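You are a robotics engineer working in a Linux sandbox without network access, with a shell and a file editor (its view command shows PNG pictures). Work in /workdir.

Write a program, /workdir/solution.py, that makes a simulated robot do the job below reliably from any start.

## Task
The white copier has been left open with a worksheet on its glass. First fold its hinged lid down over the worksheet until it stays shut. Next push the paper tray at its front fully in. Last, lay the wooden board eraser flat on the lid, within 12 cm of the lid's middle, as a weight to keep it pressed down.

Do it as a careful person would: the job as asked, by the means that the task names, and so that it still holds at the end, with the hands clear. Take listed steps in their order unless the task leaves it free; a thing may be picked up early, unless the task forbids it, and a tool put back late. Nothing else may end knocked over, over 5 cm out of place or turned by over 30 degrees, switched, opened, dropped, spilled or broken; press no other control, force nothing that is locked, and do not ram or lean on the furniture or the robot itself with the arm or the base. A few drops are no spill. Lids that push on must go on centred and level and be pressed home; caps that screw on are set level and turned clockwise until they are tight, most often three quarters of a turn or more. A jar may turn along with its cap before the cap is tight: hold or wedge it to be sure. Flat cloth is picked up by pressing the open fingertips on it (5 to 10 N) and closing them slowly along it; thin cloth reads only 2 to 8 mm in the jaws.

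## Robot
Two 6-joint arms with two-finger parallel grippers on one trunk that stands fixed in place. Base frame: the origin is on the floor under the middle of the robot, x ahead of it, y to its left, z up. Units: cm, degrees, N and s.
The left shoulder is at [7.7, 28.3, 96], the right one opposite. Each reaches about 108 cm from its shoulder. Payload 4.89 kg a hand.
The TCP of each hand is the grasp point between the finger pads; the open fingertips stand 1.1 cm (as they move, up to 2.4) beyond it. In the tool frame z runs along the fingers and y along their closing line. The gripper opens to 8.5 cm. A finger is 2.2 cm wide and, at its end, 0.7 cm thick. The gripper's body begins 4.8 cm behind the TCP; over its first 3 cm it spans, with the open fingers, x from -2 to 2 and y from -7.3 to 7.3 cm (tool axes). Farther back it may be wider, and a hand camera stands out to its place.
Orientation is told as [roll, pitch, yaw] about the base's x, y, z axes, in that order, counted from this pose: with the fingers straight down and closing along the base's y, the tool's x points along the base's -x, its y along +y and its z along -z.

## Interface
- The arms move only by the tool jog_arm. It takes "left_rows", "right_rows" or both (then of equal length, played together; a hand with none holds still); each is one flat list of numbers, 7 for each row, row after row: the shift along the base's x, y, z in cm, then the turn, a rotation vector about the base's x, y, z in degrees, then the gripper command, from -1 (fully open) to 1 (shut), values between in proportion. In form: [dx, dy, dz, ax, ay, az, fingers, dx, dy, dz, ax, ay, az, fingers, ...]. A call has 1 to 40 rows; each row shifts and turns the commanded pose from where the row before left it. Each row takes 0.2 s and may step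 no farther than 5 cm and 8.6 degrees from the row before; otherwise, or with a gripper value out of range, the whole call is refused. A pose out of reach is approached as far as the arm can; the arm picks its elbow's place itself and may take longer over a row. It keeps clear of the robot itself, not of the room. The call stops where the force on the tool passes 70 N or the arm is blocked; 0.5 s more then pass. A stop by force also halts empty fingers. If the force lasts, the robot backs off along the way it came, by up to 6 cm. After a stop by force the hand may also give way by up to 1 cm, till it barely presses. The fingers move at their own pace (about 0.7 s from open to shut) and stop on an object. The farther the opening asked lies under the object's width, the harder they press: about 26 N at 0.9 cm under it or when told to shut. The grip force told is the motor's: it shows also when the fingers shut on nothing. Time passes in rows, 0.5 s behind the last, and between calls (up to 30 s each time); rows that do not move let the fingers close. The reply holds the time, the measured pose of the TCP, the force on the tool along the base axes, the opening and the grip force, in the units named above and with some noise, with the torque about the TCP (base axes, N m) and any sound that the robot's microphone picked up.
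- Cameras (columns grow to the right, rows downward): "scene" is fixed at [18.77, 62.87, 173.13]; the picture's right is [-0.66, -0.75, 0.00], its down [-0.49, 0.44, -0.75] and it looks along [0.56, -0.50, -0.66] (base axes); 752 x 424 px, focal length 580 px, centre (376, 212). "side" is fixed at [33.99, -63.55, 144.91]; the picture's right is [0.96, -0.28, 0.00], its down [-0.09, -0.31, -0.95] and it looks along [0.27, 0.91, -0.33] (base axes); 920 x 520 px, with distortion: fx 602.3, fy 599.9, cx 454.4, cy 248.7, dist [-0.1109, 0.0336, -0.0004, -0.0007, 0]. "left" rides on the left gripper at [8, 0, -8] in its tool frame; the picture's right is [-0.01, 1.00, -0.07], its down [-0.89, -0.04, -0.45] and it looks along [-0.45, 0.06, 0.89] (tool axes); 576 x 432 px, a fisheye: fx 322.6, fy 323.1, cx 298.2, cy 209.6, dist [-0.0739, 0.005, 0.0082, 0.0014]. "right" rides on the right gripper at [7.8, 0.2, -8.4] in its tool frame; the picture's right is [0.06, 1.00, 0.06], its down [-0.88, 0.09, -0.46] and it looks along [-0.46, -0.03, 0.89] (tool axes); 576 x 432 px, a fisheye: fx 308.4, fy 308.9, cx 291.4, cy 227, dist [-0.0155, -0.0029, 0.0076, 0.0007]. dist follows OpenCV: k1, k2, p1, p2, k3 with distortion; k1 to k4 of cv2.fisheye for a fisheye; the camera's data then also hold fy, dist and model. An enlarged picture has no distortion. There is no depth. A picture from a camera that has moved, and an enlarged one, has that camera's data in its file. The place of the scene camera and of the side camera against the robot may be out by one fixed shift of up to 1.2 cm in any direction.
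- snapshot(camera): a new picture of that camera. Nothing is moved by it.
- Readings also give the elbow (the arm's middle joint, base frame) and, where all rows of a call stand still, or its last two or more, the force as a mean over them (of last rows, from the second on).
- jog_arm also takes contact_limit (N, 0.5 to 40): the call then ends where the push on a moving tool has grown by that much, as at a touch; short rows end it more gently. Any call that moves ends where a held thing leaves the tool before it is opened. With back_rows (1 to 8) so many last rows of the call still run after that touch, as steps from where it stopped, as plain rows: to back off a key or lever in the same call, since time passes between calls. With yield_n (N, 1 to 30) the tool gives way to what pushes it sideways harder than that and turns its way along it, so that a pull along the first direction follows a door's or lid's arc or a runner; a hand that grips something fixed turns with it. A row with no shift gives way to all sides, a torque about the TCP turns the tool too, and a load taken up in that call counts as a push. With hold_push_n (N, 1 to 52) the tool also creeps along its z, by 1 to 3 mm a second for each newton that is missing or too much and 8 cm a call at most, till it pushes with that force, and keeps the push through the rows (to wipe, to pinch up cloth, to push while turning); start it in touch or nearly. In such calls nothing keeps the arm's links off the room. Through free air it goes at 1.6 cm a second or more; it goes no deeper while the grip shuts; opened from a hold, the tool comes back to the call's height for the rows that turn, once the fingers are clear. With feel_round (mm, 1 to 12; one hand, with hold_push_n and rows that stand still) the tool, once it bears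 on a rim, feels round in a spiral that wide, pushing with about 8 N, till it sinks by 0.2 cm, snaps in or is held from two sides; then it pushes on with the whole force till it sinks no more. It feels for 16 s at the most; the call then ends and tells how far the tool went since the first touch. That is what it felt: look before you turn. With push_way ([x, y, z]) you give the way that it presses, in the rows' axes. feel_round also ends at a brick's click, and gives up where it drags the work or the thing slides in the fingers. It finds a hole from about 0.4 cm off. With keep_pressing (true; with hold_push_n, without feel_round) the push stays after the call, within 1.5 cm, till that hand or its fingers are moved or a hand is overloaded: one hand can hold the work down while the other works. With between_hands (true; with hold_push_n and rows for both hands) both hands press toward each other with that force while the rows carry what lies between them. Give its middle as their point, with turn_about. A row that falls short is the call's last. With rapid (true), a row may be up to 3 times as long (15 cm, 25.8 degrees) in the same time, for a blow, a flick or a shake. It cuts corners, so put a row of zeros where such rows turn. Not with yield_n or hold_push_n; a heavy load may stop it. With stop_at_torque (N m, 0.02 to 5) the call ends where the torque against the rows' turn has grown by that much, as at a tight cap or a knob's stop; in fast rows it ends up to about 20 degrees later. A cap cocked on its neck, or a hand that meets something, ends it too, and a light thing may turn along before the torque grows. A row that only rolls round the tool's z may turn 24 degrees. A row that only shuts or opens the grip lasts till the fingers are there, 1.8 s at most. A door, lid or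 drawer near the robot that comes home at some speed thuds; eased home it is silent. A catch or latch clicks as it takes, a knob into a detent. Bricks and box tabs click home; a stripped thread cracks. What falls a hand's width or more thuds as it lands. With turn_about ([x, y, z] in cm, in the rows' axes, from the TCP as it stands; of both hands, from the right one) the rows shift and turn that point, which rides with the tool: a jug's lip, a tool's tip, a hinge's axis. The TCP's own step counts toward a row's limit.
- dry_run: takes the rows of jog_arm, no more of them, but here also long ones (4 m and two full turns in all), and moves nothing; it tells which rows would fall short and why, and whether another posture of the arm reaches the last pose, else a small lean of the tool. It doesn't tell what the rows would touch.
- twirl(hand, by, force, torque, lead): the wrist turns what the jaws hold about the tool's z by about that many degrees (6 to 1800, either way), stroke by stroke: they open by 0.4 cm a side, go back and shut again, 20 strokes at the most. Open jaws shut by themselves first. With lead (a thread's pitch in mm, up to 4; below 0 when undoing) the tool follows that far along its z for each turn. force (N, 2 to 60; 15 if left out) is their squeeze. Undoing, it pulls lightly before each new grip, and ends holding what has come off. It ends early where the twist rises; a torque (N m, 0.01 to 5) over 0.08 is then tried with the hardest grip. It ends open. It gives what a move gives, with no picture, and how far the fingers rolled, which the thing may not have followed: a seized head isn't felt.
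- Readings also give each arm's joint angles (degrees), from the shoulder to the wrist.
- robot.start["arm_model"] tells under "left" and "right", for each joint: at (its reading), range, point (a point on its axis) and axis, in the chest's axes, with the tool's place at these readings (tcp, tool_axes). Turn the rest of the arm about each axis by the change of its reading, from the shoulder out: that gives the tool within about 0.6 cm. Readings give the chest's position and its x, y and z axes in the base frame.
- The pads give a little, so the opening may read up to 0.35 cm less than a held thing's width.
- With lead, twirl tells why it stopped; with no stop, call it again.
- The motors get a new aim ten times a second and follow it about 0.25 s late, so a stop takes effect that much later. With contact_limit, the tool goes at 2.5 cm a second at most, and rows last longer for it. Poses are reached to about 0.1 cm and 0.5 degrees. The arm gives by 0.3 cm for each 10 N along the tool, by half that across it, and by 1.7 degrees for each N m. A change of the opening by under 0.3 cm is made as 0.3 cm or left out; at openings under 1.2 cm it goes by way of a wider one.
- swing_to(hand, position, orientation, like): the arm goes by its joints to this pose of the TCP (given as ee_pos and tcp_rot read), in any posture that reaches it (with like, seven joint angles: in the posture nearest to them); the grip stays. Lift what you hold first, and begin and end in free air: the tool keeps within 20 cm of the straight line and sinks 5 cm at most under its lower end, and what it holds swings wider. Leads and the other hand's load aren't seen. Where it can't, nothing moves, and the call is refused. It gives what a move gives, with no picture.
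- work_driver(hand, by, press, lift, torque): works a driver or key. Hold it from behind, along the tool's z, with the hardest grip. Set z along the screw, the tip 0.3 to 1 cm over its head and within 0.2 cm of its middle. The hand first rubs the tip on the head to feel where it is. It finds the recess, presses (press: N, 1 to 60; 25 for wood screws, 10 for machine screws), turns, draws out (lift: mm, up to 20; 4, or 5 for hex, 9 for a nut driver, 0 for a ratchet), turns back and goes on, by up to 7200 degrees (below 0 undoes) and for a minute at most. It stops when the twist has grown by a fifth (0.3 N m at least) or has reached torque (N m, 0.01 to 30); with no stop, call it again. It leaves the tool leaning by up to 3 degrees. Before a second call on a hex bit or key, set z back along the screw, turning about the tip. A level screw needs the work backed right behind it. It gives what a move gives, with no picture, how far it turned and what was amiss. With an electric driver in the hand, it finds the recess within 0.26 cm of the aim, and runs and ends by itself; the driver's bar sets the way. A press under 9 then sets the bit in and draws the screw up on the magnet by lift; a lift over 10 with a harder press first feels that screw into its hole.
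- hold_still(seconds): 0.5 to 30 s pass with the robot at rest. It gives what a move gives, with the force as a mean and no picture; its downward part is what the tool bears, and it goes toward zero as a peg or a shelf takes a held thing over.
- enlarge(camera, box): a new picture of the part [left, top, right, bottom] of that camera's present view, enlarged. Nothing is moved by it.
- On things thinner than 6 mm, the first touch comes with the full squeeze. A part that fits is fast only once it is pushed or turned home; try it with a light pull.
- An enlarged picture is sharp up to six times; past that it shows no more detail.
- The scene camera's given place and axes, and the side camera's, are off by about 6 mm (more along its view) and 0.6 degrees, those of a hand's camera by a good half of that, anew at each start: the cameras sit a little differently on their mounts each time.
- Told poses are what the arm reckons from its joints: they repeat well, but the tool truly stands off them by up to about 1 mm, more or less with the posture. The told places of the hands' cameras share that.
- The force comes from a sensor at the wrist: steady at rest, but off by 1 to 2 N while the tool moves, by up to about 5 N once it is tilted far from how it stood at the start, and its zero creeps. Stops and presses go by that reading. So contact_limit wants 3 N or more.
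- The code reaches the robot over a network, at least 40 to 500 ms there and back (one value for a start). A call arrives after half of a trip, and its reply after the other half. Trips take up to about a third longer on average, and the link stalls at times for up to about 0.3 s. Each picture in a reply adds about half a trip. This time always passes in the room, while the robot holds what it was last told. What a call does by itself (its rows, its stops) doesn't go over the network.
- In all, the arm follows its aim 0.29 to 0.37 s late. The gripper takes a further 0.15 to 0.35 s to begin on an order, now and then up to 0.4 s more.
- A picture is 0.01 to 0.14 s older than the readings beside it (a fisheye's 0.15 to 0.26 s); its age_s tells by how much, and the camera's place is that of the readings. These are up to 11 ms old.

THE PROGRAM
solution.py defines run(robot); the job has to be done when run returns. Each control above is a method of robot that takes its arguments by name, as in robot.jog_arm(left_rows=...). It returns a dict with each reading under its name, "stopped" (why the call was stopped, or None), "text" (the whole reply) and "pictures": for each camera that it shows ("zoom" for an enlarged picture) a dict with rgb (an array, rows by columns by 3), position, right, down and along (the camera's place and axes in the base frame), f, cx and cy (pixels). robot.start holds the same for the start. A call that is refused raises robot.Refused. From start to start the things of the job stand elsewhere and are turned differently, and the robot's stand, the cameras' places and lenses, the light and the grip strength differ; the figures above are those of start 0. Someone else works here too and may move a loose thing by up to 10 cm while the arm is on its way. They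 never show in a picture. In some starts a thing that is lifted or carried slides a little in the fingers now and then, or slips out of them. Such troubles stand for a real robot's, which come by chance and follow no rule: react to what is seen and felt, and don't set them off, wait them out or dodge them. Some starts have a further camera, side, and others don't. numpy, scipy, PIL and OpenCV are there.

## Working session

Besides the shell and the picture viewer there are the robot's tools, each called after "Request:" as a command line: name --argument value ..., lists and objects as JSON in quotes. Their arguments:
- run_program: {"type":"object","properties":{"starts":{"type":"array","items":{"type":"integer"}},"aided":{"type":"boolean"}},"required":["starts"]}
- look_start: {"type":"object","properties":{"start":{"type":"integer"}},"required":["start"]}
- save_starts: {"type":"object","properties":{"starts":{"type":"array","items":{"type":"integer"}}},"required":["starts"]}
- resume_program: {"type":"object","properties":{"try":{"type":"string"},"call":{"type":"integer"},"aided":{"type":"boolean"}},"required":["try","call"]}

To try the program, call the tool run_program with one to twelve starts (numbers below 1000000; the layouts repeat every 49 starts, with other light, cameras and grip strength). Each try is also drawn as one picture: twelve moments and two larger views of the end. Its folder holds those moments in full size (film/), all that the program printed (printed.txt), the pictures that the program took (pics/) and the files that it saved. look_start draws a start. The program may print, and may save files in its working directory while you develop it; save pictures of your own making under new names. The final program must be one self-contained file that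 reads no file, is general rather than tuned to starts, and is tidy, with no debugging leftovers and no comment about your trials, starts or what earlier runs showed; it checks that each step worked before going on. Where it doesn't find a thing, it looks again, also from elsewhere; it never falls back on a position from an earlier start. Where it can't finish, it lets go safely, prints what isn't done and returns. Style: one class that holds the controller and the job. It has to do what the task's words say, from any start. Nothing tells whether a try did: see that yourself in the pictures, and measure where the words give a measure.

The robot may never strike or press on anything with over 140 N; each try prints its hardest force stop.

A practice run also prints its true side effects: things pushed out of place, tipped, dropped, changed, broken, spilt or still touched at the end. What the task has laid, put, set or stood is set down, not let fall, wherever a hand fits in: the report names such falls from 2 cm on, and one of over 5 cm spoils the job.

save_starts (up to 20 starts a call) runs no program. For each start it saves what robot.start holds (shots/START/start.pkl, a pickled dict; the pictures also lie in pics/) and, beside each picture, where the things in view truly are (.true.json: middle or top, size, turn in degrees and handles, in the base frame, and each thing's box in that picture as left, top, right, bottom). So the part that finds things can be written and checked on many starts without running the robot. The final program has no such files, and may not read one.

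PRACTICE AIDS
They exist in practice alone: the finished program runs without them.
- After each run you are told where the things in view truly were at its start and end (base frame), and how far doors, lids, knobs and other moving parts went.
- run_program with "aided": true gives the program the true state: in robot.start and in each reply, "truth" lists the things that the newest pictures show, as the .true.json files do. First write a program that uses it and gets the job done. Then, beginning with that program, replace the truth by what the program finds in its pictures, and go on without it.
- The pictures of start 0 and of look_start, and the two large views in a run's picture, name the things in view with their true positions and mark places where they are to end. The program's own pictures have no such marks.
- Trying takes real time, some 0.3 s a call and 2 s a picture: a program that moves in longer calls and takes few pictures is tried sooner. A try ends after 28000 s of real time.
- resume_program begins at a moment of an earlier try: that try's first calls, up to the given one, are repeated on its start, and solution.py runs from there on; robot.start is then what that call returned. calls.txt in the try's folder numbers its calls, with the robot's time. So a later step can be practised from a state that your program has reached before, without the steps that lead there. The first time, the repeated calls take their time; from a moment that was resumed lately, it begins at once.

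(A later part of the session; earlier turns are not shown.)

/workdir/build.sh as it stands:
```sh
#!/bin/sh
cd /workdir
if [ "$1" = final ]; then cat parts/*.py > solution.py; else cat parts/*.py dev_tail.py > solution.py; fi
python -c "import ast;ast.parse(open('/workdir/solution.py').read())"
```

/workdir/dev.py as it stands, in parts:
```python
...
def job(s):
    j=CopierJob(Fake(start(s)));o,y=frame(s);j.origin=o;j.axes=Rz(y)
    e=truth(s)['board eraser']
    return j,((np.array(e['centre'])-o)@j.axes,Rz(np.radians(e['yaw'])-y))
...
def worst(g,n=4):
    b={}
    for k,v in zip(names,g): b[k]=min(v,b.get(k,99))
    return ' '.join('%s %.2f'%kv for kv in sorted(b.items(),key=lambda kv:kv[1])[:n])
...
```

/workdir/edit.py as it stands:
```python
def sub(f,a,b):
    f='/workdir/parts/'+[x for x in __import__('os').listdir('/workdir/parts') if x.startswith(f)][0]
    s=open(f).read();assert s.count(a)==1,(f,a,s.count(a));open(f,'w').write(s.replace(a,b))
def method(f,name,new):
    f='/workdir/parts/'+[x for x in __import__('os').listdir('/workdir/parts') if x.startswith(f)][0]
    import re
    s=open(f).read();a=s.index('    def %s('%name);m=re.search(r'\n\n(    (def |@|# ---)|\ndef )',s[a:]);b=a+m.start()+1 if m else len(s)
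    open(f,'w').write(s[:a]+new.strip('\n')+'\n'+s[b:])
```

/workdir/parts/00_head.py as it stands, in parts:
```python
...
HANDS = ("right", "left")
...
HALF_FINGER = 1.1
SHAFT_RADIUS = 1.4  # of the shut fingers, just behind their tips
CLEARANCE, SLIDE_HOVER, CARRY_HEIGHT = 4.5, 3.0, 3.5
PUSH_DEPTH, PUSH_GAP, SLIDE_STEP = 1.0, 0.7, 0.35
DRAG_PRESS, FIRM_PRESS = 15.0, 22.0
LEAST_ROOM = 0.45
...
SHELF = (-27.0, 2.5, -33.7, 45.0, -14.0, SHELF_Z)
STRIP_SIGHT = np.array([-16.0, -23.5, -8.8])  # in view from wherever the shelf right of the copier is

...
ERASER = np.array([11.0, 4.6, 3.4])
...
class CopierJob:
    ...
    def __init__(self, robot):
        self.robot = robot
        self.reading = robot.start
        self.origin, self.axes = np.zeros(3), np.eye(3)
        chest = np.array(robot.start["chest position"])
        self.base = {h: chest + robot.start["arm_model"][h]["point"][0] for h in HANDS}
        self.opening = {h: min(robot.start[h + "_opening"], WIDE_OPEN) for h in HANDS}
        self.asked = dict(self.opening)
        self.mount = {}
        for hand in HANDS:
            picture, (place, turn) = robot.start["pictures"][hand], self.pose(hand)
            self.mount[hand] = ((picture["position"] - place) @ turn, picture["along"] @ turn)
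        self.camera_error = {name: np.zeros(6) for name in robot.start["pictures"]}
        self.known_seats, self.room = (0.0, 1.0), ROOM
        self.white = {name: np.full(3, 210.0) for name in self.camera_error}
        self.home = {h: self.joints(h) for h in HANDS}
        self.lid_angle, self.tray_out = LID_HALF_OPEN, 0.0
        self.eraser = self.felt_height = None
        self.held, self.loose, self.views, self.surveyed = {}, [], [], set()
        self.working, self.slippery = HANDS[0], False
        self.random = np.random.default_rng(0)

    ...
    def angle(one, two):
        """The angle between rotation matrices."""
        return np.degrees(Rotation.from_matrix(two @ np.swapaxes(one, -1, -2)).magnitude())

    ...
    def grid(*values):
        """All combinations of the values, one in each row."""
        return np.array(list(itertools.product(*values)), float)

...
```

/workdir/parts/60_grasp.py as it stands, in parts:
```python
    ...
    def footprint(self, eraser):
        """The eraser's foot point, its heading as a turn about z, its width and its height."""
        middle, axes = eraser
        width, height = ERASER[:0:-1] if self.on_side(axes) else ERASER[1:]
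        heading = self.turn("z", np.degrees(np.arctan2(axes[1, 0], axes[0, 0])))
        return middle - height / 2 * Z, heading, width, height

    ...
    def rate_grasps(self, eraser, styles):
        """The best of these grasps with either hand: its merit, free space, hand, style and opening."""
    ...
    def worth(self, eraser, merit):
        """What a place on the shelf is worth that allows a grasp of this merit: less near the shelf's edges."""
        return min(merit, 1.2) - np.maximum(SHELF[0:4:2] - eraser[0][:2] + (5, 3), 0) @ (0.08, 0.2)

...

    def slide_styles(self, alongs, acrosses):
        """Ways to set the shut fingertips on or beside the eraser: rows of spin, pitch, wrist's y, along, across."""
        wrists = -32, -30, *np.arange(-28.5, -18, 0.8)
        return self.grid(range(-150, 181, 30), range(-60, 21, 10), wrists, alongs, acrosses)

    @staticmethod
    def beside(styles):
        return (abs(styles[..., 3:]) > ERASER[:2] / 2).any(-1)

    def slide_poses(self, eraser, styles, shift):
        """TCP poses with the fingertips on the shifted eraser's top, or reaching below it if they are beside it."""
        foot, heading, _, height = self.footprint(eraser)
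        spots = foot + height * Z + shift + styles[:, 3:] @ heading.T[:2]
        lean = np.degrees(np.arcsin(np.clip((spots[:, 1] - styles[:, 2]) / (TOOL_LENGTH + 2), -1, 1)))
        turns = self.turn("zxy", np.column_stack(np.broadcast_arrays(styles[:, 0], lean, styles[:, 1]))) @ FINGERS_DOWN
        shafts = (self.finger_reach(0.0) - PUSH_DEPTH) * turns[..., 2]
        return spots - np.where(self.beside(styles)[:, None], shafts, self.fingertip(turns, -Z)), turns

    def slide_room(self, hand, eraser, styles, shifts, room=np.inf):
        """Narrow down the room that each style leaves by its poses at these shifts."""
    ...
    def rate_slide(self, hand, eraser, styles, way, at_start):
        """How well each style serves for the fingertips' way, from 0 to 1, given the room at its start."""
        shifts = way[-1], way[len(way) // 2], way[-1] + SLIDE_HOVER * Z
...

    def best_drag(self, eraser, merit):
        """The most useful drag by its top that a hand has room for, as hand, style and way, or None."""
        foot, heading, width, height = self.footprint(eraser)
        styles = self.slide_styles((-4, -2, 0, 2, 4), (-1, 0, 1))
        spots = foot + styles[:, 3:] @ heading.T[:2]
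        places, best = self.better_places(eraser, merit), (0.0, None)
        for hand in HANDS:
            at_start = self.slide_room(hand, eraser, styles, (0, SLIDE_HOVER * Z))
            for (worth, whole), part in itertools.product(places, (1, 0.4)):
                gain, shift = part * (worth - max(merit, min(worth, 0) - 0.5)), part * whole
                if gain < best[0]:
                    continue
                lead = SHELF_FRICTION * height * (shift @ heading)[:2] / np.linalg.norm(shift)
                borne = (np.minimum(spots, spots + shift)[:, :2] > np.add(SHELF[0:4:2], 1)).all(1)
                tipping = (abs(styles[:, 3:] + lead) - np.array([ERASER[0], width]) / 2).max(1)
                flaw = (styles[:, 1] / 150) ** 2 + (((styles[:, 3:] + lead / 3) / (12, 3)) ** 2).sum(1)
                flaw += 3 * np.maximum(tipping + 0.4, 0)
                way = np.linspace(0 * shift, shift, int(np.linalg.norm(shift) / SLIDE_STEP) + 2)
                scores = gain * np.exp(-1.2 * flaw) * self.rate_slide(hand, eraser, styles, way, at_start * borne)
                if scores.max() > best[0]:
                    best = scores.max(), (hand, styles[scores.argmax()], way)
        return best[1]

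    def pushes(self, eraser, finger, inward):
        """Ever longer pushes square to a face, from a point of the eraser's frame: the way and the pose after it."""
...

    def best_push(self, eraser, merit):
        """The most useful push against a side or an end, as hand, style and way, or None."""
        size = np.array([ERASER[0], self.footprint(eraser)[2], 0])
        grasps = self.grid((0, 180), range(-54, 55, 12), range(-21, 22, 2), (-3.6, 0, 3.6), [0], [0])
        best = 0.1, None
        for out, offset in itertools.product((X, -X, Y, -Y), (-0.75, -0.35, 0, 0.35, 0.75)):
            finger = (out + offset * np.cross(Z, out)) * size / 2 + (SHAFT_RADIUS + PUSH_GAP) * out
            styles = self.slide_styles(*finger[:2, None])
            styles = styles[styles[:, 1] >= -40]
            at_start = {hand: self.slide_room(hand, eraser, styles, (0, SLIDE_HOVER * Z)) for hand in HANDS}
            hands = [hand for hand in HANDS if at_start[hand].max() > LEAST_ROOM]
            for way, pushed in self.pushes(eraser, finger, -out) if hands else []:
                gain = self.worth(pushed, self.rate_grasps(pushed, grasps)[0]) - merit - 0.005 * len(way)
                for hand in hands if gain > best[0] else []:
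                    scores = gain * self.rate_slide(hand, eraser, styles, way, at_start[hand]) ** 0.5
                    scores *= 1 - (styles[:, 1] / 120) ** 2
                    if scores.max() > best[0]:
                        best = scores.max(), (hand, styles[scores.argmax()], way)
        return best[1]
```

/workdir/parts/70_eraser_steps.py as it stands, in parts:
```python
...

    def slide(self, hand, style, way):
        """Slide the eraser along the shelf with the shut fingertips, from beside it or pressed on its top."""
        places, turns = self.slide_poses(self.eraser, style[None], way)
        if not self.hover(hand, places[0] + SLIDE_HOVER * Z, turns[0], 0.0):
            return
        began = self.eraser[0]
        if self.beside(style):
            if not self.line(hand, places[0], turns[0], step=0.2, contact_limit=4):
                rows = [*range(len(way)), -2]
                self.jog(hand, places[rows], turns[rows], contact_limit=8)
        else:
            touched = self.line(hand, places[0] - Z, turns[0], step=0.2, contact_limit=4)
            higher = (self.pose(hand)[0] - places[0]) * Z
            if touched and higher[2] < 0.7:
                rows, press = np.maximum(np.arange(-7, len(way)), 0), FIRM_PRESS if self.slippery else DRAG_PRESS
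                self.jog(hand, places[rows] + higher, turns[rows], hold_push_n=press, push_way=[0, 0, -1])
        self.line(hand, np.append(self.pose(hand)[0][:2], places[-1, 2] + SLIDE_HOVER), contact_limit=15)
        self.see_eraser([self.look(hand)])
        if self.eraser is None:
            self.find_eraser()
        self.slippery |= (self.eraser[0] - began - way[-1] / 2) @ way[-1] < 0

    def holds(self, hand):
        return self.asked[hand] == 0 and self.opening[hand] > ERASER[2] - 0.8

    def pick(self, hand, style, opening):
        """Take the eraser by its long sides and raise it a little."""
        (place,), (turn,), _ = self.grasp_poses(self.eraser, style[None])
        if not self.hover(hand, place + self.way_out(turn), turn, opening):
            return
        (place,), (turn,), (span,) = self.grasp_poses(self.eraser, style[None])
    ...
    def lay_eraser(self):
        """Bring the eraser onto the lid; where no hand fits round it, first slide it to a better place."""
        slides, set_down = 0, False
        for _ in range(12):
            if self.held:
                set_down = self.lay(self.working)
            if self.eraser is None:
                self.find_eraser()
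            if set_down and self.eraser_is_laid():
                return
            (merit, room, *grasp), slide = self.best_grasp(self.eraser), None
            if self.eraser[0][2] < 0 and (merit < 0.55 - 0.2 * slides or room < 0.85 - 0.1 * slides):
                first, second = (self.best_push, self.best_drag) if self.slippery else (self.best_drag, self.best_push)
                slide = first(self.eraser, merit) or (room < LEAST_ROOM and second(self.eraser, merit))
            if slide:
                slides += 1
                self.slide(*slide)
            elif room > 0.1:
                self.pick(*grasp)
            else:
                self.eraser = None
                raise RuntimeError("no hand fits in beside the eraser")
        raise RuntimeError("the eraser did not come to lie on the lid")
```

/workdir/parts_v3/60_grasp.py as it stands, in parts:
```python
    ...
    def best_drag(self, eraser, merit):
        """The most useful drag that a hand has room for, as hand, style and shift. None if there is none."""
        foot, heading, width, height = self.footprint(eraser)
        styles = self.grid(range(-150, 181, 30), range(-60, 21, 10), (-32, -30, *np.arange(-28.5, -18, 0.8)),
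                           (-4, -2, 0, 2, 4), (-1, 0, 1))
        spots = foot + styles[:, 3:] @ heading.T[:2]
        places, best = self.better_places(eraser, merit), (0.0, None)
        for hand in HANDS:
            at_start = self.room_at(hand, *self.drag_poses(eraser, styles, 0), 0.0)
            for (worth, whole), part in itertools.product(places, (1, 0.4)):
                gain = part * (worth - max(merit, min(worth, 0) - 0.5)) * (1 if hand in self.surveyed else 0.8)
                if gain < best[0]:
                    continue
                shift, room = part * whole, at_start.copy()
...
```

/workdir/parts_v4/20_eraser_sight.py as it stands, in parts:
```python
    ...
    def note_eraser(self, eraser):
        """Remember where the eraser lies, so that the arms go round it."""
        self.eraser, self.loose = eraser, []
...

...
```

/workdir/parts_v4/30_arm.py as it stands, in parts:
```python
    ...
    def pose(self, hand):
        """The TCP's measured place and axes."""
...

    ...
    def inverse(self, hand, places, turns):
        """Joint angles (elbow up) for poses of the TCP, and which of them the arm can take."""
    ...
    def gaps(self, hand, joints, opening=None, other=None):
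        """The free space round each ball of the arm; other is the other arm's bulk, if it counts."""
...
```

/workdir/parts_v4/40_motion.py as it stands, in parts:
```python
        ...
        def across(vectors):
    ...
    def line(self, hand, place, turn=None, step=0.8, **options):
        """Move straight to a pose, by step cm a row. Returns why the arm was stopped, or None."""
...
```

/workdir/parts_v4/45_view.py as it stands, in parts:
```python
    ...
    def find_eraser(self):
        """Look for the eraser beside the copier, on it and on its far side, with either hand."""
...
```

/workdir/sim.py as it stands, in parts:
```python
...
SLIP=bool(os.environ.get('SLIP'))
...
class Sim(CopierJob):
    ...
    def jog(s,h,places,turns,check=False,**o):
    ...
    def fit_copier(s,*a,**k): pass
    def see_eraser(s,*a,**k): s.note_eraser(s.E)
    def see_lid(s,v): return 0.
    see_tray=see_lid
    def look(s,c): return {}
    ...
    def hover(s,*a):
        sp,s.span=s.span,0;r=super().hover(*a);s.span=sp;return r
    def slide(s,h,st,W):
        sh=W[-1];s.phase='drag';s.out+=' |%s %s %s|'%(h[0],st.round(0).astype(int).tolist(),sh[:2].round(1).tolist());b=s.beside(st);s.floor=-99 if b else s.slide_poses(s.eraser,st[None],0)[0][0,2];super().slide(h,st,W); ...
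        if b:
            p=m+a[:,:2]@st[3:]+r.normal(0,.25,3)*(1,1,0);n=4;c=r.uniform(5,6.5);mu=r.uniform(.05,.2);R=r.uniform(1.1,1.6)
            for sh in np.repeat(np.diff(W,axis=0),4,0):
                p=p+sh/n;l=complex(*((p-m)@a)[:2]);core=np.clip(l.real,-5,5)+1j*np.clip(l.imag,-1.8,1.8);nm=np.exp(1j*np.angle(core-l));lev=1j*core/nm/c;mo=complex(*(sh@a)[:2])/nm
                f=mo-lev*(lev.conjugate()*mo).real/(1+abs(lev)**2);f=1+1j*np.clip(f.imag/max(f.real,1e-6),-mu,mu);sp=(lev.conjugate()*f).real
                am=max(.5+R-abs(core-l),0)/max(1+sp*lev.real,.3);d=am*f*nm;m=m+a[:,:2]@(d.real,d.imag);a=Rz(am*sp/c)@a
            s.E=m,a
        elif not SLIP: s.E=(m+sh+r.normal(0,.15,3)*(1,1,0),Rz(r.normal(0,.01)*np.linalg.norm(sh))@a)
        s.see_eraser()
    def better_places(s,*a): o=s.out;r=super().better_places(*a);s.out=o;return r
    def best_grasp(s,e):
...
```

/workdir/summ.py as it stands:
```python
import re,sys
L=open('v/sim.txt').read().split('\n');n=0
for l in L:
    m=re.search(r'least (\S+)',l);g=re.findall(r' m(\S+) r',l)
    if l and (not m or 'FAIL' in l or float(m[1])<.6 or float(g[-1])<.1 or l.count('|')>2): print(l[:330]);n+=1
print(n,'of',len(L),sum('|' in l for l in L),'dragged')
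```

```bash
cd /workdir && export OMP_NUM_THREADS=1 && cat > g12.py <<'EOF'
from dev import *
import dev
from multiprocessing import Pool
dev.PUSH_DEPTH,dev.PUSH_GAP,SH=eval(sys.argv[2])
def one(s):
    j,e=job(s);j.lid_angle=0;o='== %d %s\n'%(s,e[0].round(1))
    _, heading, width, _ = j.footprint(e)
    G=j.grid((0, 180), range(-54, 55, 12), range(-21, 22, 2), (-3.6, 0, 3.6), [0], [0])
    for out, offset in itertools.product((X, -X, Y, -Y), (-0.75,-.35, 0,.35, 0.75)):
        if (heading@out)[1]<-.7: continue
        f = (out + offset * np.cross(Z, out)) * (ERASER[0], width, 0) / 2+ (SH + dev.PUSH_GAP) * out
        st = j.grid(range(-165, 181, 15), range(-40, 21, 5), np.arange(-29,-18,.5),*f[:2,None])
        at={h:j.slide_room(h,e,st,(0,SLIDE_HOVER*Z)) for h in HANDS};k=at['right'].argmax()
        q=j.inverse('right',*j.slide_poses(e,st[k:k+1],0))[0]
        if at['right'].max()<0: continue
        o+=' at %s r%.1f %s %s:'%((heading@f)[:2].round(1),at['right'].max(),st[k,:3].round().astype(int),worst(j.gaps('right',q,0.)[0],2))
        P=e
        for way,P in j.pushes(e,f,-out):
            if max(j.rate_slide(h,e,st,way,at[h]).max() for h in HANDS)==0: o+=' arm';break
            o+=' %.1f'%j.rate_grasps(P,G)[0]
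        o+=' (%.0f %.0f %.0f)\n'%(*P[0][:2],(np.degrees(np.arctan2(P[1][1,0],P[1][0,0]))+90)%180-90)
    return o
with Pool(2) as p:
    for o in p.imap(one,eval(sys.argv[1])): print(o,end='',flush=True)
EOF
timeout 560 python g12.py "[5,20,30,32]" "0.8,0.4,1.3" | sed 's/  */ /g'
```

```text
== 5 [-11.5 -29.1 -10.5]
 at [ 7.1 -1.9] r1.7 [ 30 -30 -24] cpl 1.73 cap 1.87: -0.8 -1.0 -0.8 -0.9 -0.7 -0.8 -0.7 -1.0 -1.0 (-20 -26 -33)
 at [ 7.2 -1. ] r1.3 [ 45 -20 -24] blk 1.35 cap 1.50: -0.8 -0.9 -0.9 -1.0 -1.0 -1.1 -1.1 -1.1 -1.4 -1.3 (-22 -27 -18)
 at [ 7.2 -0.2] r1.1 [ 45 -20 -25] cap 1.09 blk 1.16: -0.7 -0.8 -0.8 -0.8 -0.9 -0.9 -0.9 -0.8 -0.8 -0.6 (-22 -29 -2)
 at [7.2 0.6] r0.8 [-135 -35 -25] cpl 0.84 cam 0.98: -0.9 -1.0 -0.8 -0.6 arm (-17 -29 6)
 at [7.2 1.5] r0.6 [-120 -20 -26] cam 0.59 cap 0.70: -1.0 -0.7 -0.5 -0.5 arm (-17 -30 15)
 at [-7.1 1.9] r0.8 [-120 -20 -26] cap 0.82 cam 0.87: -0.9 -0.8 -0.5 (-8 -29 -12)
 at [-7.2 1. ] r0.8 [-135 -25 -26] cpl 0.81 cap 0.82: -0.8 -0.8 -0.8 (-8 -29 -7)
 at [-7.2 0.2] r1.2 [ 45 -20 -26] blk 1.18 cap 1.19: -0.8 -0.9 -1.0 (-8 -29 -2)
 at [-7.2 -0.6] r1.4 [ 45 -10 -25] blk 1.38 cap 1.52: -1.0 -1.0 -0.9 (-8 -29 3)
 at [-7.2 -1.5] r1.6 [ 45 -10 -24] blk 1.63 cap 1.92: -0.9 -0.8 -1.0 (-8 -29 9)
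 at [4.2 3.9] r0.6 [-105 -5 -26] base 0.63 cam 0.73: arm (-12 -30 -10)
 at [2. 3.9] r0.6 [-90 0 -26] cam 0.64 cap 0.75: arm (-12 -30 -6)
 at [0.1 4. ] r0.7 [-90 0 -26] cam 0.66 cap 0.81: -0.1 arm (-12 -31 -2)
 at [-1.8 4.1] r0.7 [-90 0 -26] cam 0.68 cap 0.86: -0.3 arm (-11 -31 6)
 at [-4. 4.1] r0.7 [-90 0 -26] cam 0.70 cap 0.93: arm (-12 -30 6)
== 20 [-16.9 -27.8 -10.5]
 at [-6.6 3.4] r0.4 [-90 0 -24] base 0.40 bump 0.55: arm (-16 -28 -17)
 at [-6.8 2.5] r0.6 [-120 -40 -24] cpl 0.57 cam 0.75: arm (-16 -28 -15)
 at [-7. 1.7] r0.7 [-120 -35 -24] base 0.72 cam 0.81: arm (-16 -28 -14)
 at [-7.2 0.9] r0.8 [-135 -40 -24] bump 0.82 cpl 0.89: -1.9 -2.0 -1.8 arm (-13 -29 -7)
 at [-7.4 0. ] r1.2 [-135 -40 -23] cam 1.22 base 1.28: -2.0 -2.1 -2.0 -2.0 -2.1 -2.0 -2.2 -2.0 (-9 -28 14)
 at [ 6.6 -3.4] r1.5 [-150 -30 -22] cpl 1.47 w3d 1.73: -2.0 -1.9 -1.9 -2.1 (-21 -26 -27)
 at [ 6.8 -2.5] r1.0 [-150 -25 -24] cpl 1.04 bump 1.04: -2.1 -2.3 -2.2 -2.5 -2.7 -2.7 (-23 -26 -23)
 at [ 7. -1.7] r1.0 [-135 -35 -24] cam 0.98 bump 0.99: -2.1 -2.3 -2.5 -2.6 arm (-22 -27 -14)
 at [ 7.2 -0.9] r0.7 [-135 -15 -24] bump 0.69 cpl 0.71: arm (-18 -28 -12)
 at [ 7.4 -0. ] r0.5 [-120 -25 -24] cam 0.50 bump 0.68: arm (-18 -28 -10)
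 at [5. 2.9] r0.4 [-90 -10 -24] base 0.37 bump 0.38: arm (-17 -29 -22)
 at [2.8 3.4] r0.4 [-90 0 -24] bump 0.37 base 0.37: arm (-17 -29 -17)
 at [0.9 3.9] r0.2 [-90 0 -24] base 0.17 bump 0.40: arm (-17 -29 -14)
 at [-0.9 4.3] r0.1 [-90 0 -25] bump 0.06 base 0.12: arm (-17 -29 -10)
== 30 [-15.9 -26.9 -10.5]
 at [ 7.4 -0.6] r0.5 [-120 -25 -25] cam 0.53 cap 0.89: -2.3 arm (-18 -27 2)
 at [7.2 0.3] r0.5 [-120 -20 -26] cap 0.49 bump 0.56: -2.3 -2.2 -2.1 -2.1 -1.9 arm (-22 -27 -1)
 at [7.1 1.1] r0.5 [-105 -15 -26] cap 0.50 cam 0.51: arm (-17 -27 9)
 at [7. 1.9] r0.5 [ 90 0 -25] blk 0.53 base 0.82: -2.2 -1.9 -1.6 -1.4 -1.2 -0.4 0.4 (-23 -29 20)
 at [6.8 2.8] r0.4 [-90 -5 -26] base 0.43 cap 0.47: arm (-17 -27 12)
 at [-7.4 0.6] r0.9 [-75 -40 -26] bump 0.89 base 0.90: -2.7 -2.8 arm (-13 -27 -1)
 at [-7.2 -0.3] r1.0 [-60 -30 -26] cap 0.98 bump 1.02: -2.5 -2.7 arm (-13 -26 4)
 at [-7.1 -1.1] r1.3 [-60 -35 -25] bump 1.29 base 1.33: -2.5 -2.8 -2.7 -2.8 -3.1 -3.3 -3.2 (-9 -26 9)
 at [-7. -1.9] r1.5 [-60 -40 -24] bump 1.53 cam 1.59: -2.3 -2.5 -2.6 -2.8 -3.0 (-11 -26 17)
 at [-6.8 -2.8] r1.6 [-45 -35 -24] cpl 1.55 bump 1.59: -2.4 -2.4 -2.4 -2.5 (-12 -26 23)
 at [-0.6 4. ] r0.2 [-90 0 -26] spr 0.15 base 0.17: arm (-16 -28 9)
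 at [-2.5 3.6] r0.2 [-90 0 -26] cap 0.25 base 0.31: arm (-16 -28 13)
 at [-4.7 3.3] r0.4 [-90 -5 -26] base 0.36 cap 0.38: arm (-16 -28 17)
== 32 [-13.6 -28.3 -10.5]
 at [ 7.3 -0.9] r0.6 [ 45 -25 -24] blk 0.61 bump 0.66: -2.0 -2.0 -1.9 -2.0 -2.0 -2.0 -1.9 -1.9 -2.2 (-23 -27 -25)
 at [ 7.2 -0. ] r0.4 [-135 -35 -24] cpl 0.40 bump 0.62: arm (-15 -28 5)
 at [7.2 0.8] r0.2 [-120 -25 -24] cam 0.24 bump 0.29: arm (-15 -28 6)
 at [7.1 1.6] r0.3 [-120 -25 -24] bump 0.30 base 0.34: arm (-15 -28 8)
 at [-7.3 0.9] r0.3 [-120 -20 -24] cam 0.29 bump 0.54: arm (-13 -28 3)
 at [-7.2 0. ] r0.5 [-135 -20 -24] cpl 0.52 bump 0.53: arm (-13 -28 5)
 at [-7.2 -0.8] r0.8 [-45 -40 -24] cpl 0.83 cam 0.86: -2.1 -2.2 -2.4 -2.3 -2.4 (-8 -28 6)
 at [-7.1 -1.6] r0.9 [ 45 -15 -24] bump 0.89 blk 1.03: -2.0 -2.1 -2.5 -2.6 -2.7 (-8 -27 14)
 at [-7. -2.5] r1.3 [-150 -40 -23] cpl 1.29 w3d 1.35: -2.1 -2.0 -2.3 -2.5 -2.8 (-9 -27 23)
 at [1.5 4.2] r0.0 [-90 -10 -25] bump 0.02 base 0.14: arm (-14 -29 2)
 at [-0.4 4. ] r0.2 [-90 -5 -24] base 0.22 cam 0.38: arm (-14 -29 6)
 at [-2.4 3.8] r0.4 [ 90 0 -24] bump 0.41 base 0.45: arm (-13 -29 10)
 at [-4.5 3.5] r0.5 [ 90 0 -24] bump 0.45 blk 0.48: arm (-13 -29 14)
```

```bash
cd /workdir && export OMP_NUM_THREADS=1 && cat > t.py <<'EOF'
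from edit import *
sub('00','PUSH_DEPTH, PUSH_GAP, SLIDE_STEP = 1.0, 0.7, 0.35','PUSH_DEPTH, PUSH_GAP, SLIDE_STEP = 0.7, 0.5, 0.35')
sub('00','SHAFT_RADIUS = 1.4','SHAFT_RADIUS = 1.3')
sub('60','''    def slide_styles(self, alongs, acrosses):
        """Ways to set the shut fingertips on or beside the eraser: rows of spin, pitch, wrist's y, along, across."""
        wrists = -32, -30, *np.arange(-28.5, -18, 0.8)
        return self.grid(range(-150, 181, 30), range(-60, 21, 10), wrists, alongs, acrosses)

''','')
sub('60','''        """TCP poses with the fingertips on the shifted eraser's top, or reaching below it if they are beside it."""
''','''        """TCP poses with the shut fingertips on the shifted eraser's top, or below it if they are beside it.

        The styles are rows of spin, pitch, the wrist's y, and the fingertips' place along and across the eraser.
        """
''')
sub('60','''        styles = self.slide_styles((-4, -2, 0, 2, 4), (-1, 0, 1))
''','''        styles = self.grid(range(-150, 181, 30), range(-60, 21, 10), (-32, -30, *np.arange(-28.5, -18, 0.8)),
                           (-4, -2, 0, 2, 4), (-1, 0, 1))
''')
method('60','best_push','''
    def best_push(self, eraser, merit):
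        """The most useful push against a side or an end, as hand, style and way, or None.

        Where no push leads to a grasp at once, it is a gain to get nearer to the shelf's open corner.
        """
        def prospect(pose, grasp_merit):
            return self.worth(pose, max(grasp_merit, -0.9)) - abs(pose[0][:2] - OPEN_CORNER) @ (0.08, 0.12)

        size = np.array([ERASER[0], self.footprint(eraser)[2], 0])
        grasps = self.grid((0, 180), range(-54, 55, 12), range(-21, 22, 2), (-3.6, 0, 3.6), [0], [0])
        best = 0.03, None
        for out, offset in itertools.product((X, -X, Y, -Y), (-0.75, -0.35, 0, 0.35, 0.75)):
            finger = (out + offset * np.cross(Z, out)) * size / 2 + (SHAFT_RADIUS + PUSH_GAP) * out
            styles = self.grid(range(-165, 181, 15), range(-40, 11, 10), np.arange(-30, -18, 0.5), *finger[:2, None])
            at_start = {hand: self.slide_room(hand, eraser, styles, (0, SLIDE_HOVER * Z)) for hand in HANDS}
            hands = [hand for hand in HANDS if at_start[hand].max() > LEAST_ROOM]
            for way, pushed in self.pushes(eraser, finger, -out) if hands else []:
                gain = prospect(pushed, self.rate_grasps(pushed, grasps)[0]) - prospect(eraser, merit)
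                for hand in hands if gain > best[0] else []:
                    scores = gain * self.rate_slide(hand, eraser, styles, way, at_start[hand]) ** 0.5
                    scores *= 1 - (styles[:, 1] / 120) ** 2
                    if scores.max() > best[0]:
                        best = scores.max(), (hand, styles[scores.argmax()], way)
        return best[1]
''')
sub('00','''STRIP_SIGHT =''','''OPEN_CORNER = np.array([-23.0, -30.0])  # where a hand has most room on the shelf right of the copier
STRIP_SIGHT =''')
s=open('sim.py').read().replace('R=r.uniform(1.1,1.6)','R=r.uniform(.9,1.4)').replace('r.normal(0,.25,3)','r.normal(0,.15,3)');open('sim.py','w').write(s)
EOF
python t.py && ./build.sh; cat > slipsum.py <<'EOF'
import re,itertools
for l in open('/workdir/v/slip.txt'):
    l=re.sub(r'\[-?\d+, -?\d+, -?\d+, ','[',l)
    p=re.split(r'(?= \|[rl] )',l.strip());o=''.join(k+('x%d'%n if (n:=len(list(g)))>1 else '') for k,g in itertools.groupby(p)).replace(', ',',');print(o if len(o)<520 else o[:420]+' ... '+o[-100:])
EOF
SLIP=1 timeout 570 python sim.py "[5,9,10,12,20,22,24,30,32]" > v/slip.txt; python slipsum.py
```

```text
5/0 r r (-11.5 -29.1 -2) m-0.73 r-0.12 |r [0,0] [-12.0,0.5]| (-11.5 -29.1 -2) m-0.73 r-0.12 |r [7,0] [-11.0,0.3]| (-21.9 -28.6 -4) m-0.59 r0.27 |r [7,2] [-1.6,0.5]| (-23.2 -28.6 1) m0.58 r1.23 PICK r [0.0,-44.0,-9.0,-4.1,0.0,0.0] LAID 0 least 0.97 pick cpl 0.97 cpu 17s t 166
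9/0 l r (-11.1 -31.8 1) m-2.59 r-0.76 |r [-2,0] [-9.9,-0.2]| (-11.1 -31.8 1) m-2.59 r-0.76 |r [-4,-4] [-0.7,3.9]| (-11.2 -30.0 -16) m-2.06 r-0.85 |r [-2,-1] [-9.8,-1.0]| (-11.2 -30.0 -16) m-2.06 r-0.85x9 |r [-2,-1] [-9.8,-1.0]| FAIL drag the eraser did not come to lie on the lid least 0.87 drag bump 0.87 cpu 83s t 360
10/0 r r (-12.0 -29.7 -3) m-0.68 r-0.07 |r [-2,0] [-11.5,1.1]| (-12.0 -29.7 -3) m-0.68 r-0.07 |r [-7,-2] [-10.1,1.6]| (-20.0 -30.6 27) m0.91 r1.00 PICK r [0.0,-14.0,10.0,1.8,0.0,0.0] LAID 0 least 0.55 drag bump 0.55 cpu 14s t 140
12/0 l r (-15.6 -26.3 6) m-1.62 r-0.36 |r [-4,0] [-1.4,-3.5]| (-15.6 -26.3 6) m-1.62 r-0.36 |l [7,1] [-8.1,-0.3]| (-22.5 -27.6 18) m1.08 r2.27 PICK l [0.0,-42.0,-4.5,-3.6,0.0,0.0] LAID 0 least 1.15 pick tip 1.15 cpu 15s t 143
20/0 r r (-16.9 -27.8 -14) m-1.69 r-0.46 |r [0,0] [-6.6,-2.0]| (-16.9 -27.8 -14) m-1.69 r-0.46 |r [-7,1] [-5.9,0.8]| (-21.6 -26.6 -21) m-1.89 r-0.56 |r [7,0] [8.3,-3.2]| (-13.7 -29.6 -21) m-0.28 r0.42 |r [-2,0] [-7.3,-1.4]| (-13.7 -29.6 -21) m-0.28 r0.42 |r [-2,0] [-7.3,-1.4]| (-13.7 -29.6 -21) m-0.28 r0.42 PICK r [0.0,20.0,9.0,-4.1,0.0,0.0] LAID 0 least 0.37 drag cpl 0.37 cpu 30s t 209
22/0 r l (-13.1 -27.6 -8) m-0.94 r-0.20 |r [0,0] [-3.9,-3.4]| (-13.1 -27.6 -8) m-0.94 r-0.20 |r [7,2] [-12.4,2.3]| (-16.1 -27.9 -4) m-0.42 r0.26 |r [7,2] [-8.8,1.8]| (-23.3 -28.9 26) m1.10 r1.24 PICK r [0.0,-4.0,-4.5,-1.8,0.0,0.0] LAID 0 least 0.62 drag cap 0.62 cpu 19s t 173
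24/0 r r (-18.1 -28.6 43) m-1.71 r-0.45 |l [-2,0] [-5.4,-0.0]| (-18.1 -28.6 43) m-1.71 r-0.45 |l [-2,4] [1.7,-2.3]| (-16.8 -30.1 50) m-1.82 r0.05 |r [-2,0] [-4.2,-0.9]| (-16.8 -30.1 50) m-1.82 r0.05x9 |r [-2,0] [-4.2,-0.9]| FAIL drag the eraser did not come to lie on the lid least 0.58 drag cpl 0.58 cpu 87s t 269
30/0 r r (-15.9 -26.9 9) m-2.25 r-1.00 |r [0,0] [-7.6,-1.7]| (-15.9 -26.9 9) m-2.25 r-1.00 |r [7,1] [-8.1,-0.7]| (-22.7 -28.4 21) m0.37 r1.29 PICK r [0.0,-18.0,-19.0,-4.1,0.0,0.0] LAID 0 least 0.79 pick bump 0.79 cpu 14s t 140
32/0 r r (-13.6 -28.3 6) m-1.90 r-0.78 |r [0,0] [-9.9,-1.5]| (-13.6 -28.3 6) m-1.90 r-0.78 |r [7,-2] [-10.0,-2.2]| (-22.0 -27.9 -23) m-0.93 r0.08 |r [-7,0] [6.3,-2.6]| (-16.7 -30.1 -22) m0.03 r0.60 PICK r [0.0,-34.0,-6.0,2.3,-1.0,0.0] LAID 0 least 0.53 pick cpl 0.53 cpu 15s t 159
```

```bash
cd /workdir && export OMP_NUM_THREADS=1 && cat > t.py <<'EOF'
from edit import *
sub('00','DRAG_PRESS, FIRM_PRESS = 15.0, 22.0','DRAG_PRESS = 15.0')
sub('00','self.working, self.slippery = HANDS[0], False','self.working, self.slips, self.drag_proven = HANDS[0], 0, False')
sub('60','max(grasp_merit, -0.9))','max(grasp_merit, 0.15 * grasp_merit - 0.7))')
sub('60','''            return self.worth(pose, max(grasp_merit, 0.15 * grasp_merit - 0.7)) - abs(pose[0][:2] - OPEN_CORNER) @ (0.08, 0.12)
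''','''            worth = self.worth(pose, max(grasp_merit, 0.15 * grasp_merit - 0.7))
            return worth - abs(pose[0][:2] - OPEN_CORNER) @ (0.08, 0.12)
''')
method('70','slide','''
    def slide(self, hand, style, way):
        """Slide the eraser along the shelf with the shut fingertips, from beside it or pressed on its top.

        Till it has been seen to follow a drag, the fingertips go no farther than they could slip on its top.
        """
        pushing = self.beside(style[3:])
        if not pushing and not self.drag_proven:
            way = way[:max(7, np.sum(~self.beside(style[3:] + way @ self.footprint(self.eraser)[1][:, :2])) - 2)]
        places, turns = self.slide_poses(self.eraser, style[None], way)
        if not self.hover(hand, places[0] + SLIDE_HOVER * Z, turns[0], 0.0):
            return
        began = self.eraser[0]
        touched = self.line(hand, places[0] if pushing else places[0] - Z, turns[0], step=0.2, contact_limit=4)
        higher = (self.pose(hand)[0] - places[0]) * Z
        dragging = touched and not pushing and higher[2] < 0.7
        if dragging:
            rows = np.maximum(np.arange(-7, len(way)), 0)
            self.jog(hand, places[rows] + higher, turns[rows], hold_push_n=DRAG_PRESS, push_way=[0, 0, -1])
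        elif pushing and not touched:
            rows = [*range(len(way)), -2]
            self.jog(hand, places[rows], turns[rows], contact_limit=8)
        self.line(hand, np.append(self.pose(hand)[0][:2], places[-1, 2] + SLIDE_HOVER), contact_limit=15)
        self.see_eraser([self.look(hand)])
        if self.eraser is None:
            self.find_eraser()
        if dragging:
            self.drag_proven = (self.eraser[0] - began - 0.6 * way[-1]) @ way[-1] > 0
            self.slips = 0 if self.drag_proven else self.slips + 1
''')
sub('60','''    def beside(styles):
        return (abs(styles[..., 3:]) > ERASER[:2] / 2).any(-1)''','''    def beside(spots):
        """Whether spots, given along and across the eraser, lie outside its top."""
        return (abs(spots) > ERASER[:2] / 2).any(-1)''')
sub('60','self.beside(styles)[:, None]','self.beside(styles[:, None, 3:])')
sub('70','''                first, second = (self.best_push, self.best_drag) if self.slippery else (self.best_drag, self.best_push)
                slide = first(self.eraser, merit) or (room < LEAST_ROOM and second(self.eraser, merit))
''','''                first, second = (self.best_push, self.best_drag) if self.slips else (self.best_drag, self.best_push)
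                slide = first(self.eraser, merit)
                if not slide and room < LEAST_ROOM and self.slips < 4:
                    slide = second(self.eraser, merit)
''')
sub('70','elif room > 0.1:','elif room > 0:')
s=open('sim.py').read()
a=s.index("    def slide(");b=s.index("    def better_places")
s=s[:a]+'''    def slide_poses(s,e,st,W): s.W=W;return super().slide_poses(e,st,W)
    def slide(s,h,st,W):
        s.phase='drag';s.floor=-99 if s.beside(st[3:]) else s.slide_poses(s.eraser,st[None],0)[0][0,2];s.pend=[None,(h,st)];super().slide(h,st,W);s.floor=-99
    pend=[]
    def see_eraser(s,*a,**k):
        x=s.pend.pop(0) if s.pend else None
        if x: s.physics(*x,s.W)
        s.note_eraser(s.E)
    def physics(s,h,st,W):
        sh=W[-1];s.out+=' |%s %s %s|'%(h[0],st.round(0).astype(int).tolist(),sh[:2].round(1).tolist());m,a=s.E;r=s.r
        if s.beside(st[3:]):
            p=m+a[:,:2]@st[3:]+r.normal(0,.15,3)*(1,1,0);n=4;c=r.uniform(5,6.5);mu=r.uniform(.05,.2);R=r.uniform(.9,1.4)
            for sh in np.repeat(np.diff(W,axis=0),4,0):
                p=p+sh/n;l=complex(*((p-m)@a)[:2]);core=np.clip(l.real,-5,5)+1j*np.clip(l.imag,-1.8,1.8);nm=np.exp(1j*np.angle(core-l));lev=1j*core/nm/c;mo=complex(*(sh@a)[:2])/nm
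                f=mo-lev*(lev.conjugate()*mo).real/(1+abs(lev)**2);f=1+1j*np.clip(f.imag/max(f.real,1e-6),-mu,mu);sp=(lev.conjugate()*f).real
                am=max(.5+R-abs(core-l),0)/max(1+sp*lev.real,.3);d=am*f*nm;m=m+a[:,:2]@(d.real,d.imag);a=Rz(am*sp/c)@a
            s.E=m,a
        elif not SLIP: s.E=(m+sh+r.normal(0,.15,3)*(1,1,0),Rz(r.normal(0,.01)*np.linalg.norm(sh))@a)
'''+s[b:]
s=s.replace("    def see_eraser(s,*a,**k): s.note_eraser(s.E)\n","")
open('sim.py','w').write(s)
EOF
python t.py && ./build.sh; SLIP=1 timeout 570 python sim.py "[5,9,10,20,22,24,30,32]" > v/slip.txt; python slipsum.py | cut -c1-400
```

```text
5/0 r r (-11.5 -29.1 -2) m-0.73 r-0.12 |r [0,0] [-4.8,0.2]| (-11.5 -29.1 -2) m-0.73 r-0.12 |r [7,0] [-11.0,0.3]| (-21.9 -28.6 -4) m-0.59 r0.27 |r [7,2] [-1.6,0.5]| (-23.2 -28.6 1) m0.58 r1.23 PICK r [0.0,-44.0,-9.0,-4.1,0.0,0.0] LAID 0 least 0.97 pick cpl 0.97 cpu 17s t 161
9/0 l r (-11.1 -31.8 1) m-2.59 r-0.76 |r [-2,0] [-2.7,-0.1]| (-11.1 -31.8 1) m-2.59 r-0.76 |r [-4,-4] [-0.7,3.9]| (-11.2 -30.0 -16) m-2.06 r-0.85 |r [-2,-1] [-2.7,-0.3]| (-11.2 -30.0 -16) m-2.06 r-0.85x2 |r [-2,-1] [-2.7,-0.3]| (-11.2 -30.0 -16) m-2.06 r-0.85 FAIL drag no hand fits in beside the eraser least 0.87 drag bump 0.87 cpu 35s t 156
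10/0 r r (-12.0 -29.7 -3) m-0.68 r-0.07 |r [-2,0] [-6.8,0.6]| (-12.0 -29.7 -3) m-0.68 r-0.07 |r [-7,-2] [-10.1,1.6]| (-20.0 -30.6 27) m0.91 r1.00 PICK r [0.0,-14.0,10.0,1.8,0.0,0.0] LAID 0 least 0.55 drag bump 0.55 cpu 14s t 138
20/0 r r (-16.9 -27.8 -14) m-1.69 r-0.46 |r [0,0] [-3.6,-1.1]| (-16.9 -27.8 -14) m-1.69 r-0.46 |r [-7,2] [-5.4,0.2]| (-20.6 -26.8 -27) m-1.42 r-0.25 |r [7,0] [4.2,-2.1]| (-16.8 -28.7 -27) m-0.21 r0.56 PICK r [0.0,26.0,5.5,-4.1,1.0,0.0] LAID 0 least 0.53 pick cpl 0.53 cpu 17s t 162
22/0 r l (-13.1 -27.6 -8) m-0.94 r-0.20 |r [0,0] [-1.6,-1.3]| (-13.1 -27.6 -8) m-0.94 r-0.20 |r [7,2] [-12.4,2.3]| (-16.1 -27.9 -4) m-0.42 r0.26 |r [7,2] [-8.8,1.8]| (-23.3 -28.9 26) m1.10 r1.24 PICK r [0.0,-4.0,-4.5,-1.8,0.0,0.0] LAID 0 least 0.62 drag cap 0.62 cpu 20s t 173
24/0 r r (-18.1 -28.6 43) m-1.71 r-0.45 |l [-2,0] [-2.4,-0.0]| (-18.1 -28.6 43) m-1.71 r-0.45x3 |l [-2,0] [-2.4,-0.0]| (-18.1 -28.6 43) m-1.71 r-0.45 FAIL drag no hand fits in beside the eraser least 1.25 drag cpl 1.25 cpu 36s t 129
30/0 r r (-15.9 -26.9 9) m-2.25 r-1.00 |r [0,0] [-4.6,-1.1]| (-15.9 -26.9 9) m-2.25 r-1.00 |r [7,1] [-8.1,-0.7]| (-22.7 -28.4 21) m0.37 r1.29 PICK r [0.0,-18.0,-19.0,-4.1,0.0,0.0] LAID 0 least 0.79 pick bump 0.79 cpu 14s t 139
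32/0 r r (-13.6 -28.3 6) m-1.90 r-0.78 |r [0,0] [-4.4,-0.7]| (-13.6 -28.3 6) m-1.90 r-0.78 |r [7,-2] [-10.0,-2.2]| (-22.0 -27.9 -23) m-0.93 r0.08 |r [-7,0] [6.3,-2.6]| (-16.7 -30.1 -22) m0.03 r0.60 PICK r [0.0,-34.0,-6.0,2.3,-1.0,0.0] LAID 0 least 0.53 pick cpl 0.53 cpu 15s t 156
```

```bash
cd /workdir && export OMP_NUM_THREADS=1 && timeout 575 python sim.py "range(36)" "[0,2]" > v/sim.txt; python summ.py | sed 's/, /,/g' | cut -c1-330
```

```text
5/0 r r (-11.5 -29.1 -2) m-0.73 r-0.12 |r [60,-10,-24,0,0] [-4.8,0.2]| (-16.2 -29.0 -0) m-0.68 r-0.09 |r [60,-10,-24,0,0] [-7.3,0.4]| (-23.2 -28.8 1) m0.58 r1.31 PICK r [0.0,-44.0,-10.5,-4.1,0.0,0.0] LAID 0 least 1.35 pick cpl 1.35 cpu 16s t 126
9/0 l r (-11.1 -31.8 1) m-2.59 r-0.76 |r [0,-30,-20,-2,0] [-2.7,-0.1]| (-13.8 -32.0 2) m-0.82 r0.40 |r [30,-10,-19,-2,0] [-7.2,1.0]| (-21.0 -31.2 -1) m1.22 r1.83 PICK l [0.0,-34.0,-5.5,-1.3,0.0,0.0] LAID 0 least 0.74 survey cpl 0.74 cpu 18s t 149
10/0 r r (-12.0 -29.7 -3) m-0.68 r-0.07 |r [60,-10,-23,-2,0] [-6.8,0.6]| (-18.8 -29.1 4) m-0.96 r-0.26 |r [-120,-20,-24,0,0] [-4.7,0.5]| (-23.5 -28.8 5) m0.47 r1.13 PICK r [0.0,34.0,14.5,4.1,0.0,0.0] LAID 0 least 1.13 pick pad2 1.13 cpu 16s t 134
20/0 r r (-16.9 -27.8 -14) m-1.69 r-0.46 |r [60,-10,-23,0,0] [-3.6,-1.1]| (-20.3 -28.8 -14) m-1.20 r-0.17 |r [150,0,-22,-4,0] [-3.2,-1.0]| (-23.5 -29.8 -14) m0.34 r1.21 PICK r [180.0,58.0,4.5,4.1,1.0,0.0] LAID 0 least 0.60 pick cpl 0.60 cpu 16s t 133
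23/0 r r (-15.8 -30.8 5) m0.25 r0.61 |r [60,-10,-24,0,0] [-5.0,1.5]| (-20.9 -29.3 3) m-0.57 r-0.01 |r [60,-10,-24,0,0] [-2.6,0.7]| (-23.4 -28.6 3) m0.58 r1.33 PICK r [0.0,-40.0,-12.0,-4.1,0.0,0.0] LAID 0 least 1.33 pick pad2 1.33 cpu 16s t 123
24/0 r r (-18.1 -28.6 43) m-1.71 r-0.45 |l [0,-40,-24,-2,0] [-2.4,-0.0]| (-20.6 -28.7 42) m-0.17 r1.97 |l [-120,-40,-27,0,0] [-2.9,0.1]| (-23.4 -28.7 41) m0.48 r2.12 PICK l [0.0,-20.0,-20.5,-1.8,1.0,0.0] LAID 0 least 1.25 drag cpl 1.25 cpu 18s t 142
30/0 r r (-15.9 -26.9 9) m-2.25 r-1.00 |r [120,-10,-24,0,0] [-4.6,-1.1]| (-20.5 -28.0 7) m-1.44 r-0.42 |r [60,-10,-24,0,0] [-3.0,-0.6]| (-23.6 -28.5 6) m0.55 r1.04 PICK r [0.0,-34.0,-13.5,-3.6,0.0,0.0] LAID 0 least 1.01 drag cap 1.01 cpu 16s t 131
32/0 r r (-13.6 -28.3 6) m-1.90 r-0.78 |r [90,-10,-23,0,0] [-4.4,-0.7]| (-18.0 -28.9 8) m-1.36 r-0.45 |r [30,0,-22,-2,-1] [-5.5,0.3]| (-23.7 -28.5 10) m0.27 r1.12 PICK r [0.0,-28.0,-19.0,-4.1,0.0,0.0] LAID 0 least 0.91 drag bump 0.91 cpu 15s t 123
4/2 r l (-17.3 -25.9 5) m-2.27 r-0.84 |r [90,0,-25,0,0] [-1.4,-1.9]| (-18.7 -27.6 4) m-0.53 r0.30 |r [60,0,-24,0,0] [-2.3,-3.4]| (-21.1 -31.0 5) m1.09 r1.24 PICK r [0.0,-6.0,-9.0,-0.5,0.0,0.0] LAID 0 least 0.97 drag bump 0.97 cpu 18s t 131
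8/2 r r (-7.0 -29.0 17) m-1.46 r-0.31 |r [150,-20,-22,-2,-1] [-2.7,0.1]| (-9.7 -28.9 17) m-1.32 r-0.36 |r [90,-10,-23,-2,0] [-13.8,0.3]| (-23.5 -28.5 25) m0.48 r1.02 PICK r [0.0,-2.0,-16.0,-4.1,0.0,0.0] LAID 0 least 1.02 pick cpl 1.02 cpu 16s t 129
9/2 l r (-13.1 -30.8 -72) m-0.83 r0.23 |r [0,-30,-19,-2,-1] [-2.8,-0.0]| (-16.1 -31.4 -73) m-0.32 r0.44 |r [30,-10,-19,0,0] [-7.4,0.4]| (-23.5 -31.0 -74) m0.95 r1.66 PICK l [0.0,24.0,-14.0,-2.3,0.0,0.0] LAID 0 least 0.69 survey cpl 0.69 cpu 20s t 150
13/2 r r (-19.8 -30.7 11) m0.13 r0.53 |r [90,-10,-24,0,0] [-2.2,1.3]| (-22.3 -29.6 12) m-0.38 r0.20 |r [90,-10,-24,0,0] [-1.2,1.0]| (-23.4 -28.9 11) m0.38 r1.42 PICK r [0.0,-26.0,-19.0,-4.1,0.0,0.0] LAID 0 least 1.25 drag bump 1.25 cpu 17s t 123
17/2 r r (-11.9 -31.5 18) m0.08 r0.65 PICK r [0.0,14.0,-15.0,-3.1,0.0,0.0] LAID 0 least 0.72 pick cpl 0.72 cpu 11s t 82
18/2 l r (-7.9 -28.6 -80) m-7.82 r-4.27 |r [90,-60,-26,0,1] [-2.1,0.0]| (-10.2 -28.8 -79) m-6.91 r-3.15 |r [90,-50,-26,0,0] [-10.8,-1.0]| (-20.9 -29.8 -88) m1.08 r1.88 PICK r [0.0,8.0,-16.5,-0.5,0.0,0.0] LAID 7 least 0.89 drag blk 0.89 cpu 13s t 130
20/2 r r (-19.7 -27.1 27) m-1.29 r-0.17 |r [60,-10,-23,-2,0] [-0.7,-2.3]| (-20.4 -29.3 26) m-0.16 r0.47 |r [30,0,-21,-2,0] [-0.6,-1.7]| (-21.1 -31.0 26) m0.66 r1.04 PICK r [0.0,26.0,-11.0,-3.6,0.0,0.0] LAID 0 least 0.69 lay bump 0.69 cpu 17s t 122
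24/2 r r (-14.2 -28.3 17) m-3.19 r-1.29 |r [30,-10,-19,-4,-1] [-2.1,-0.1]| (-16.1 -28.3 16) m-1.78 r-0.11 |l [-120,-40,-24,-2,0] [-7.4,-0.3]| (-23.3 -28.5 6) m1.06 r1.99 PICK l [0.0,-46.0,1.0,-3.1,0.0,0.0] LAID 0 least 0.34 drag cpl 0.34 cpu 18s t 145
16 of 73 25 dragged
```

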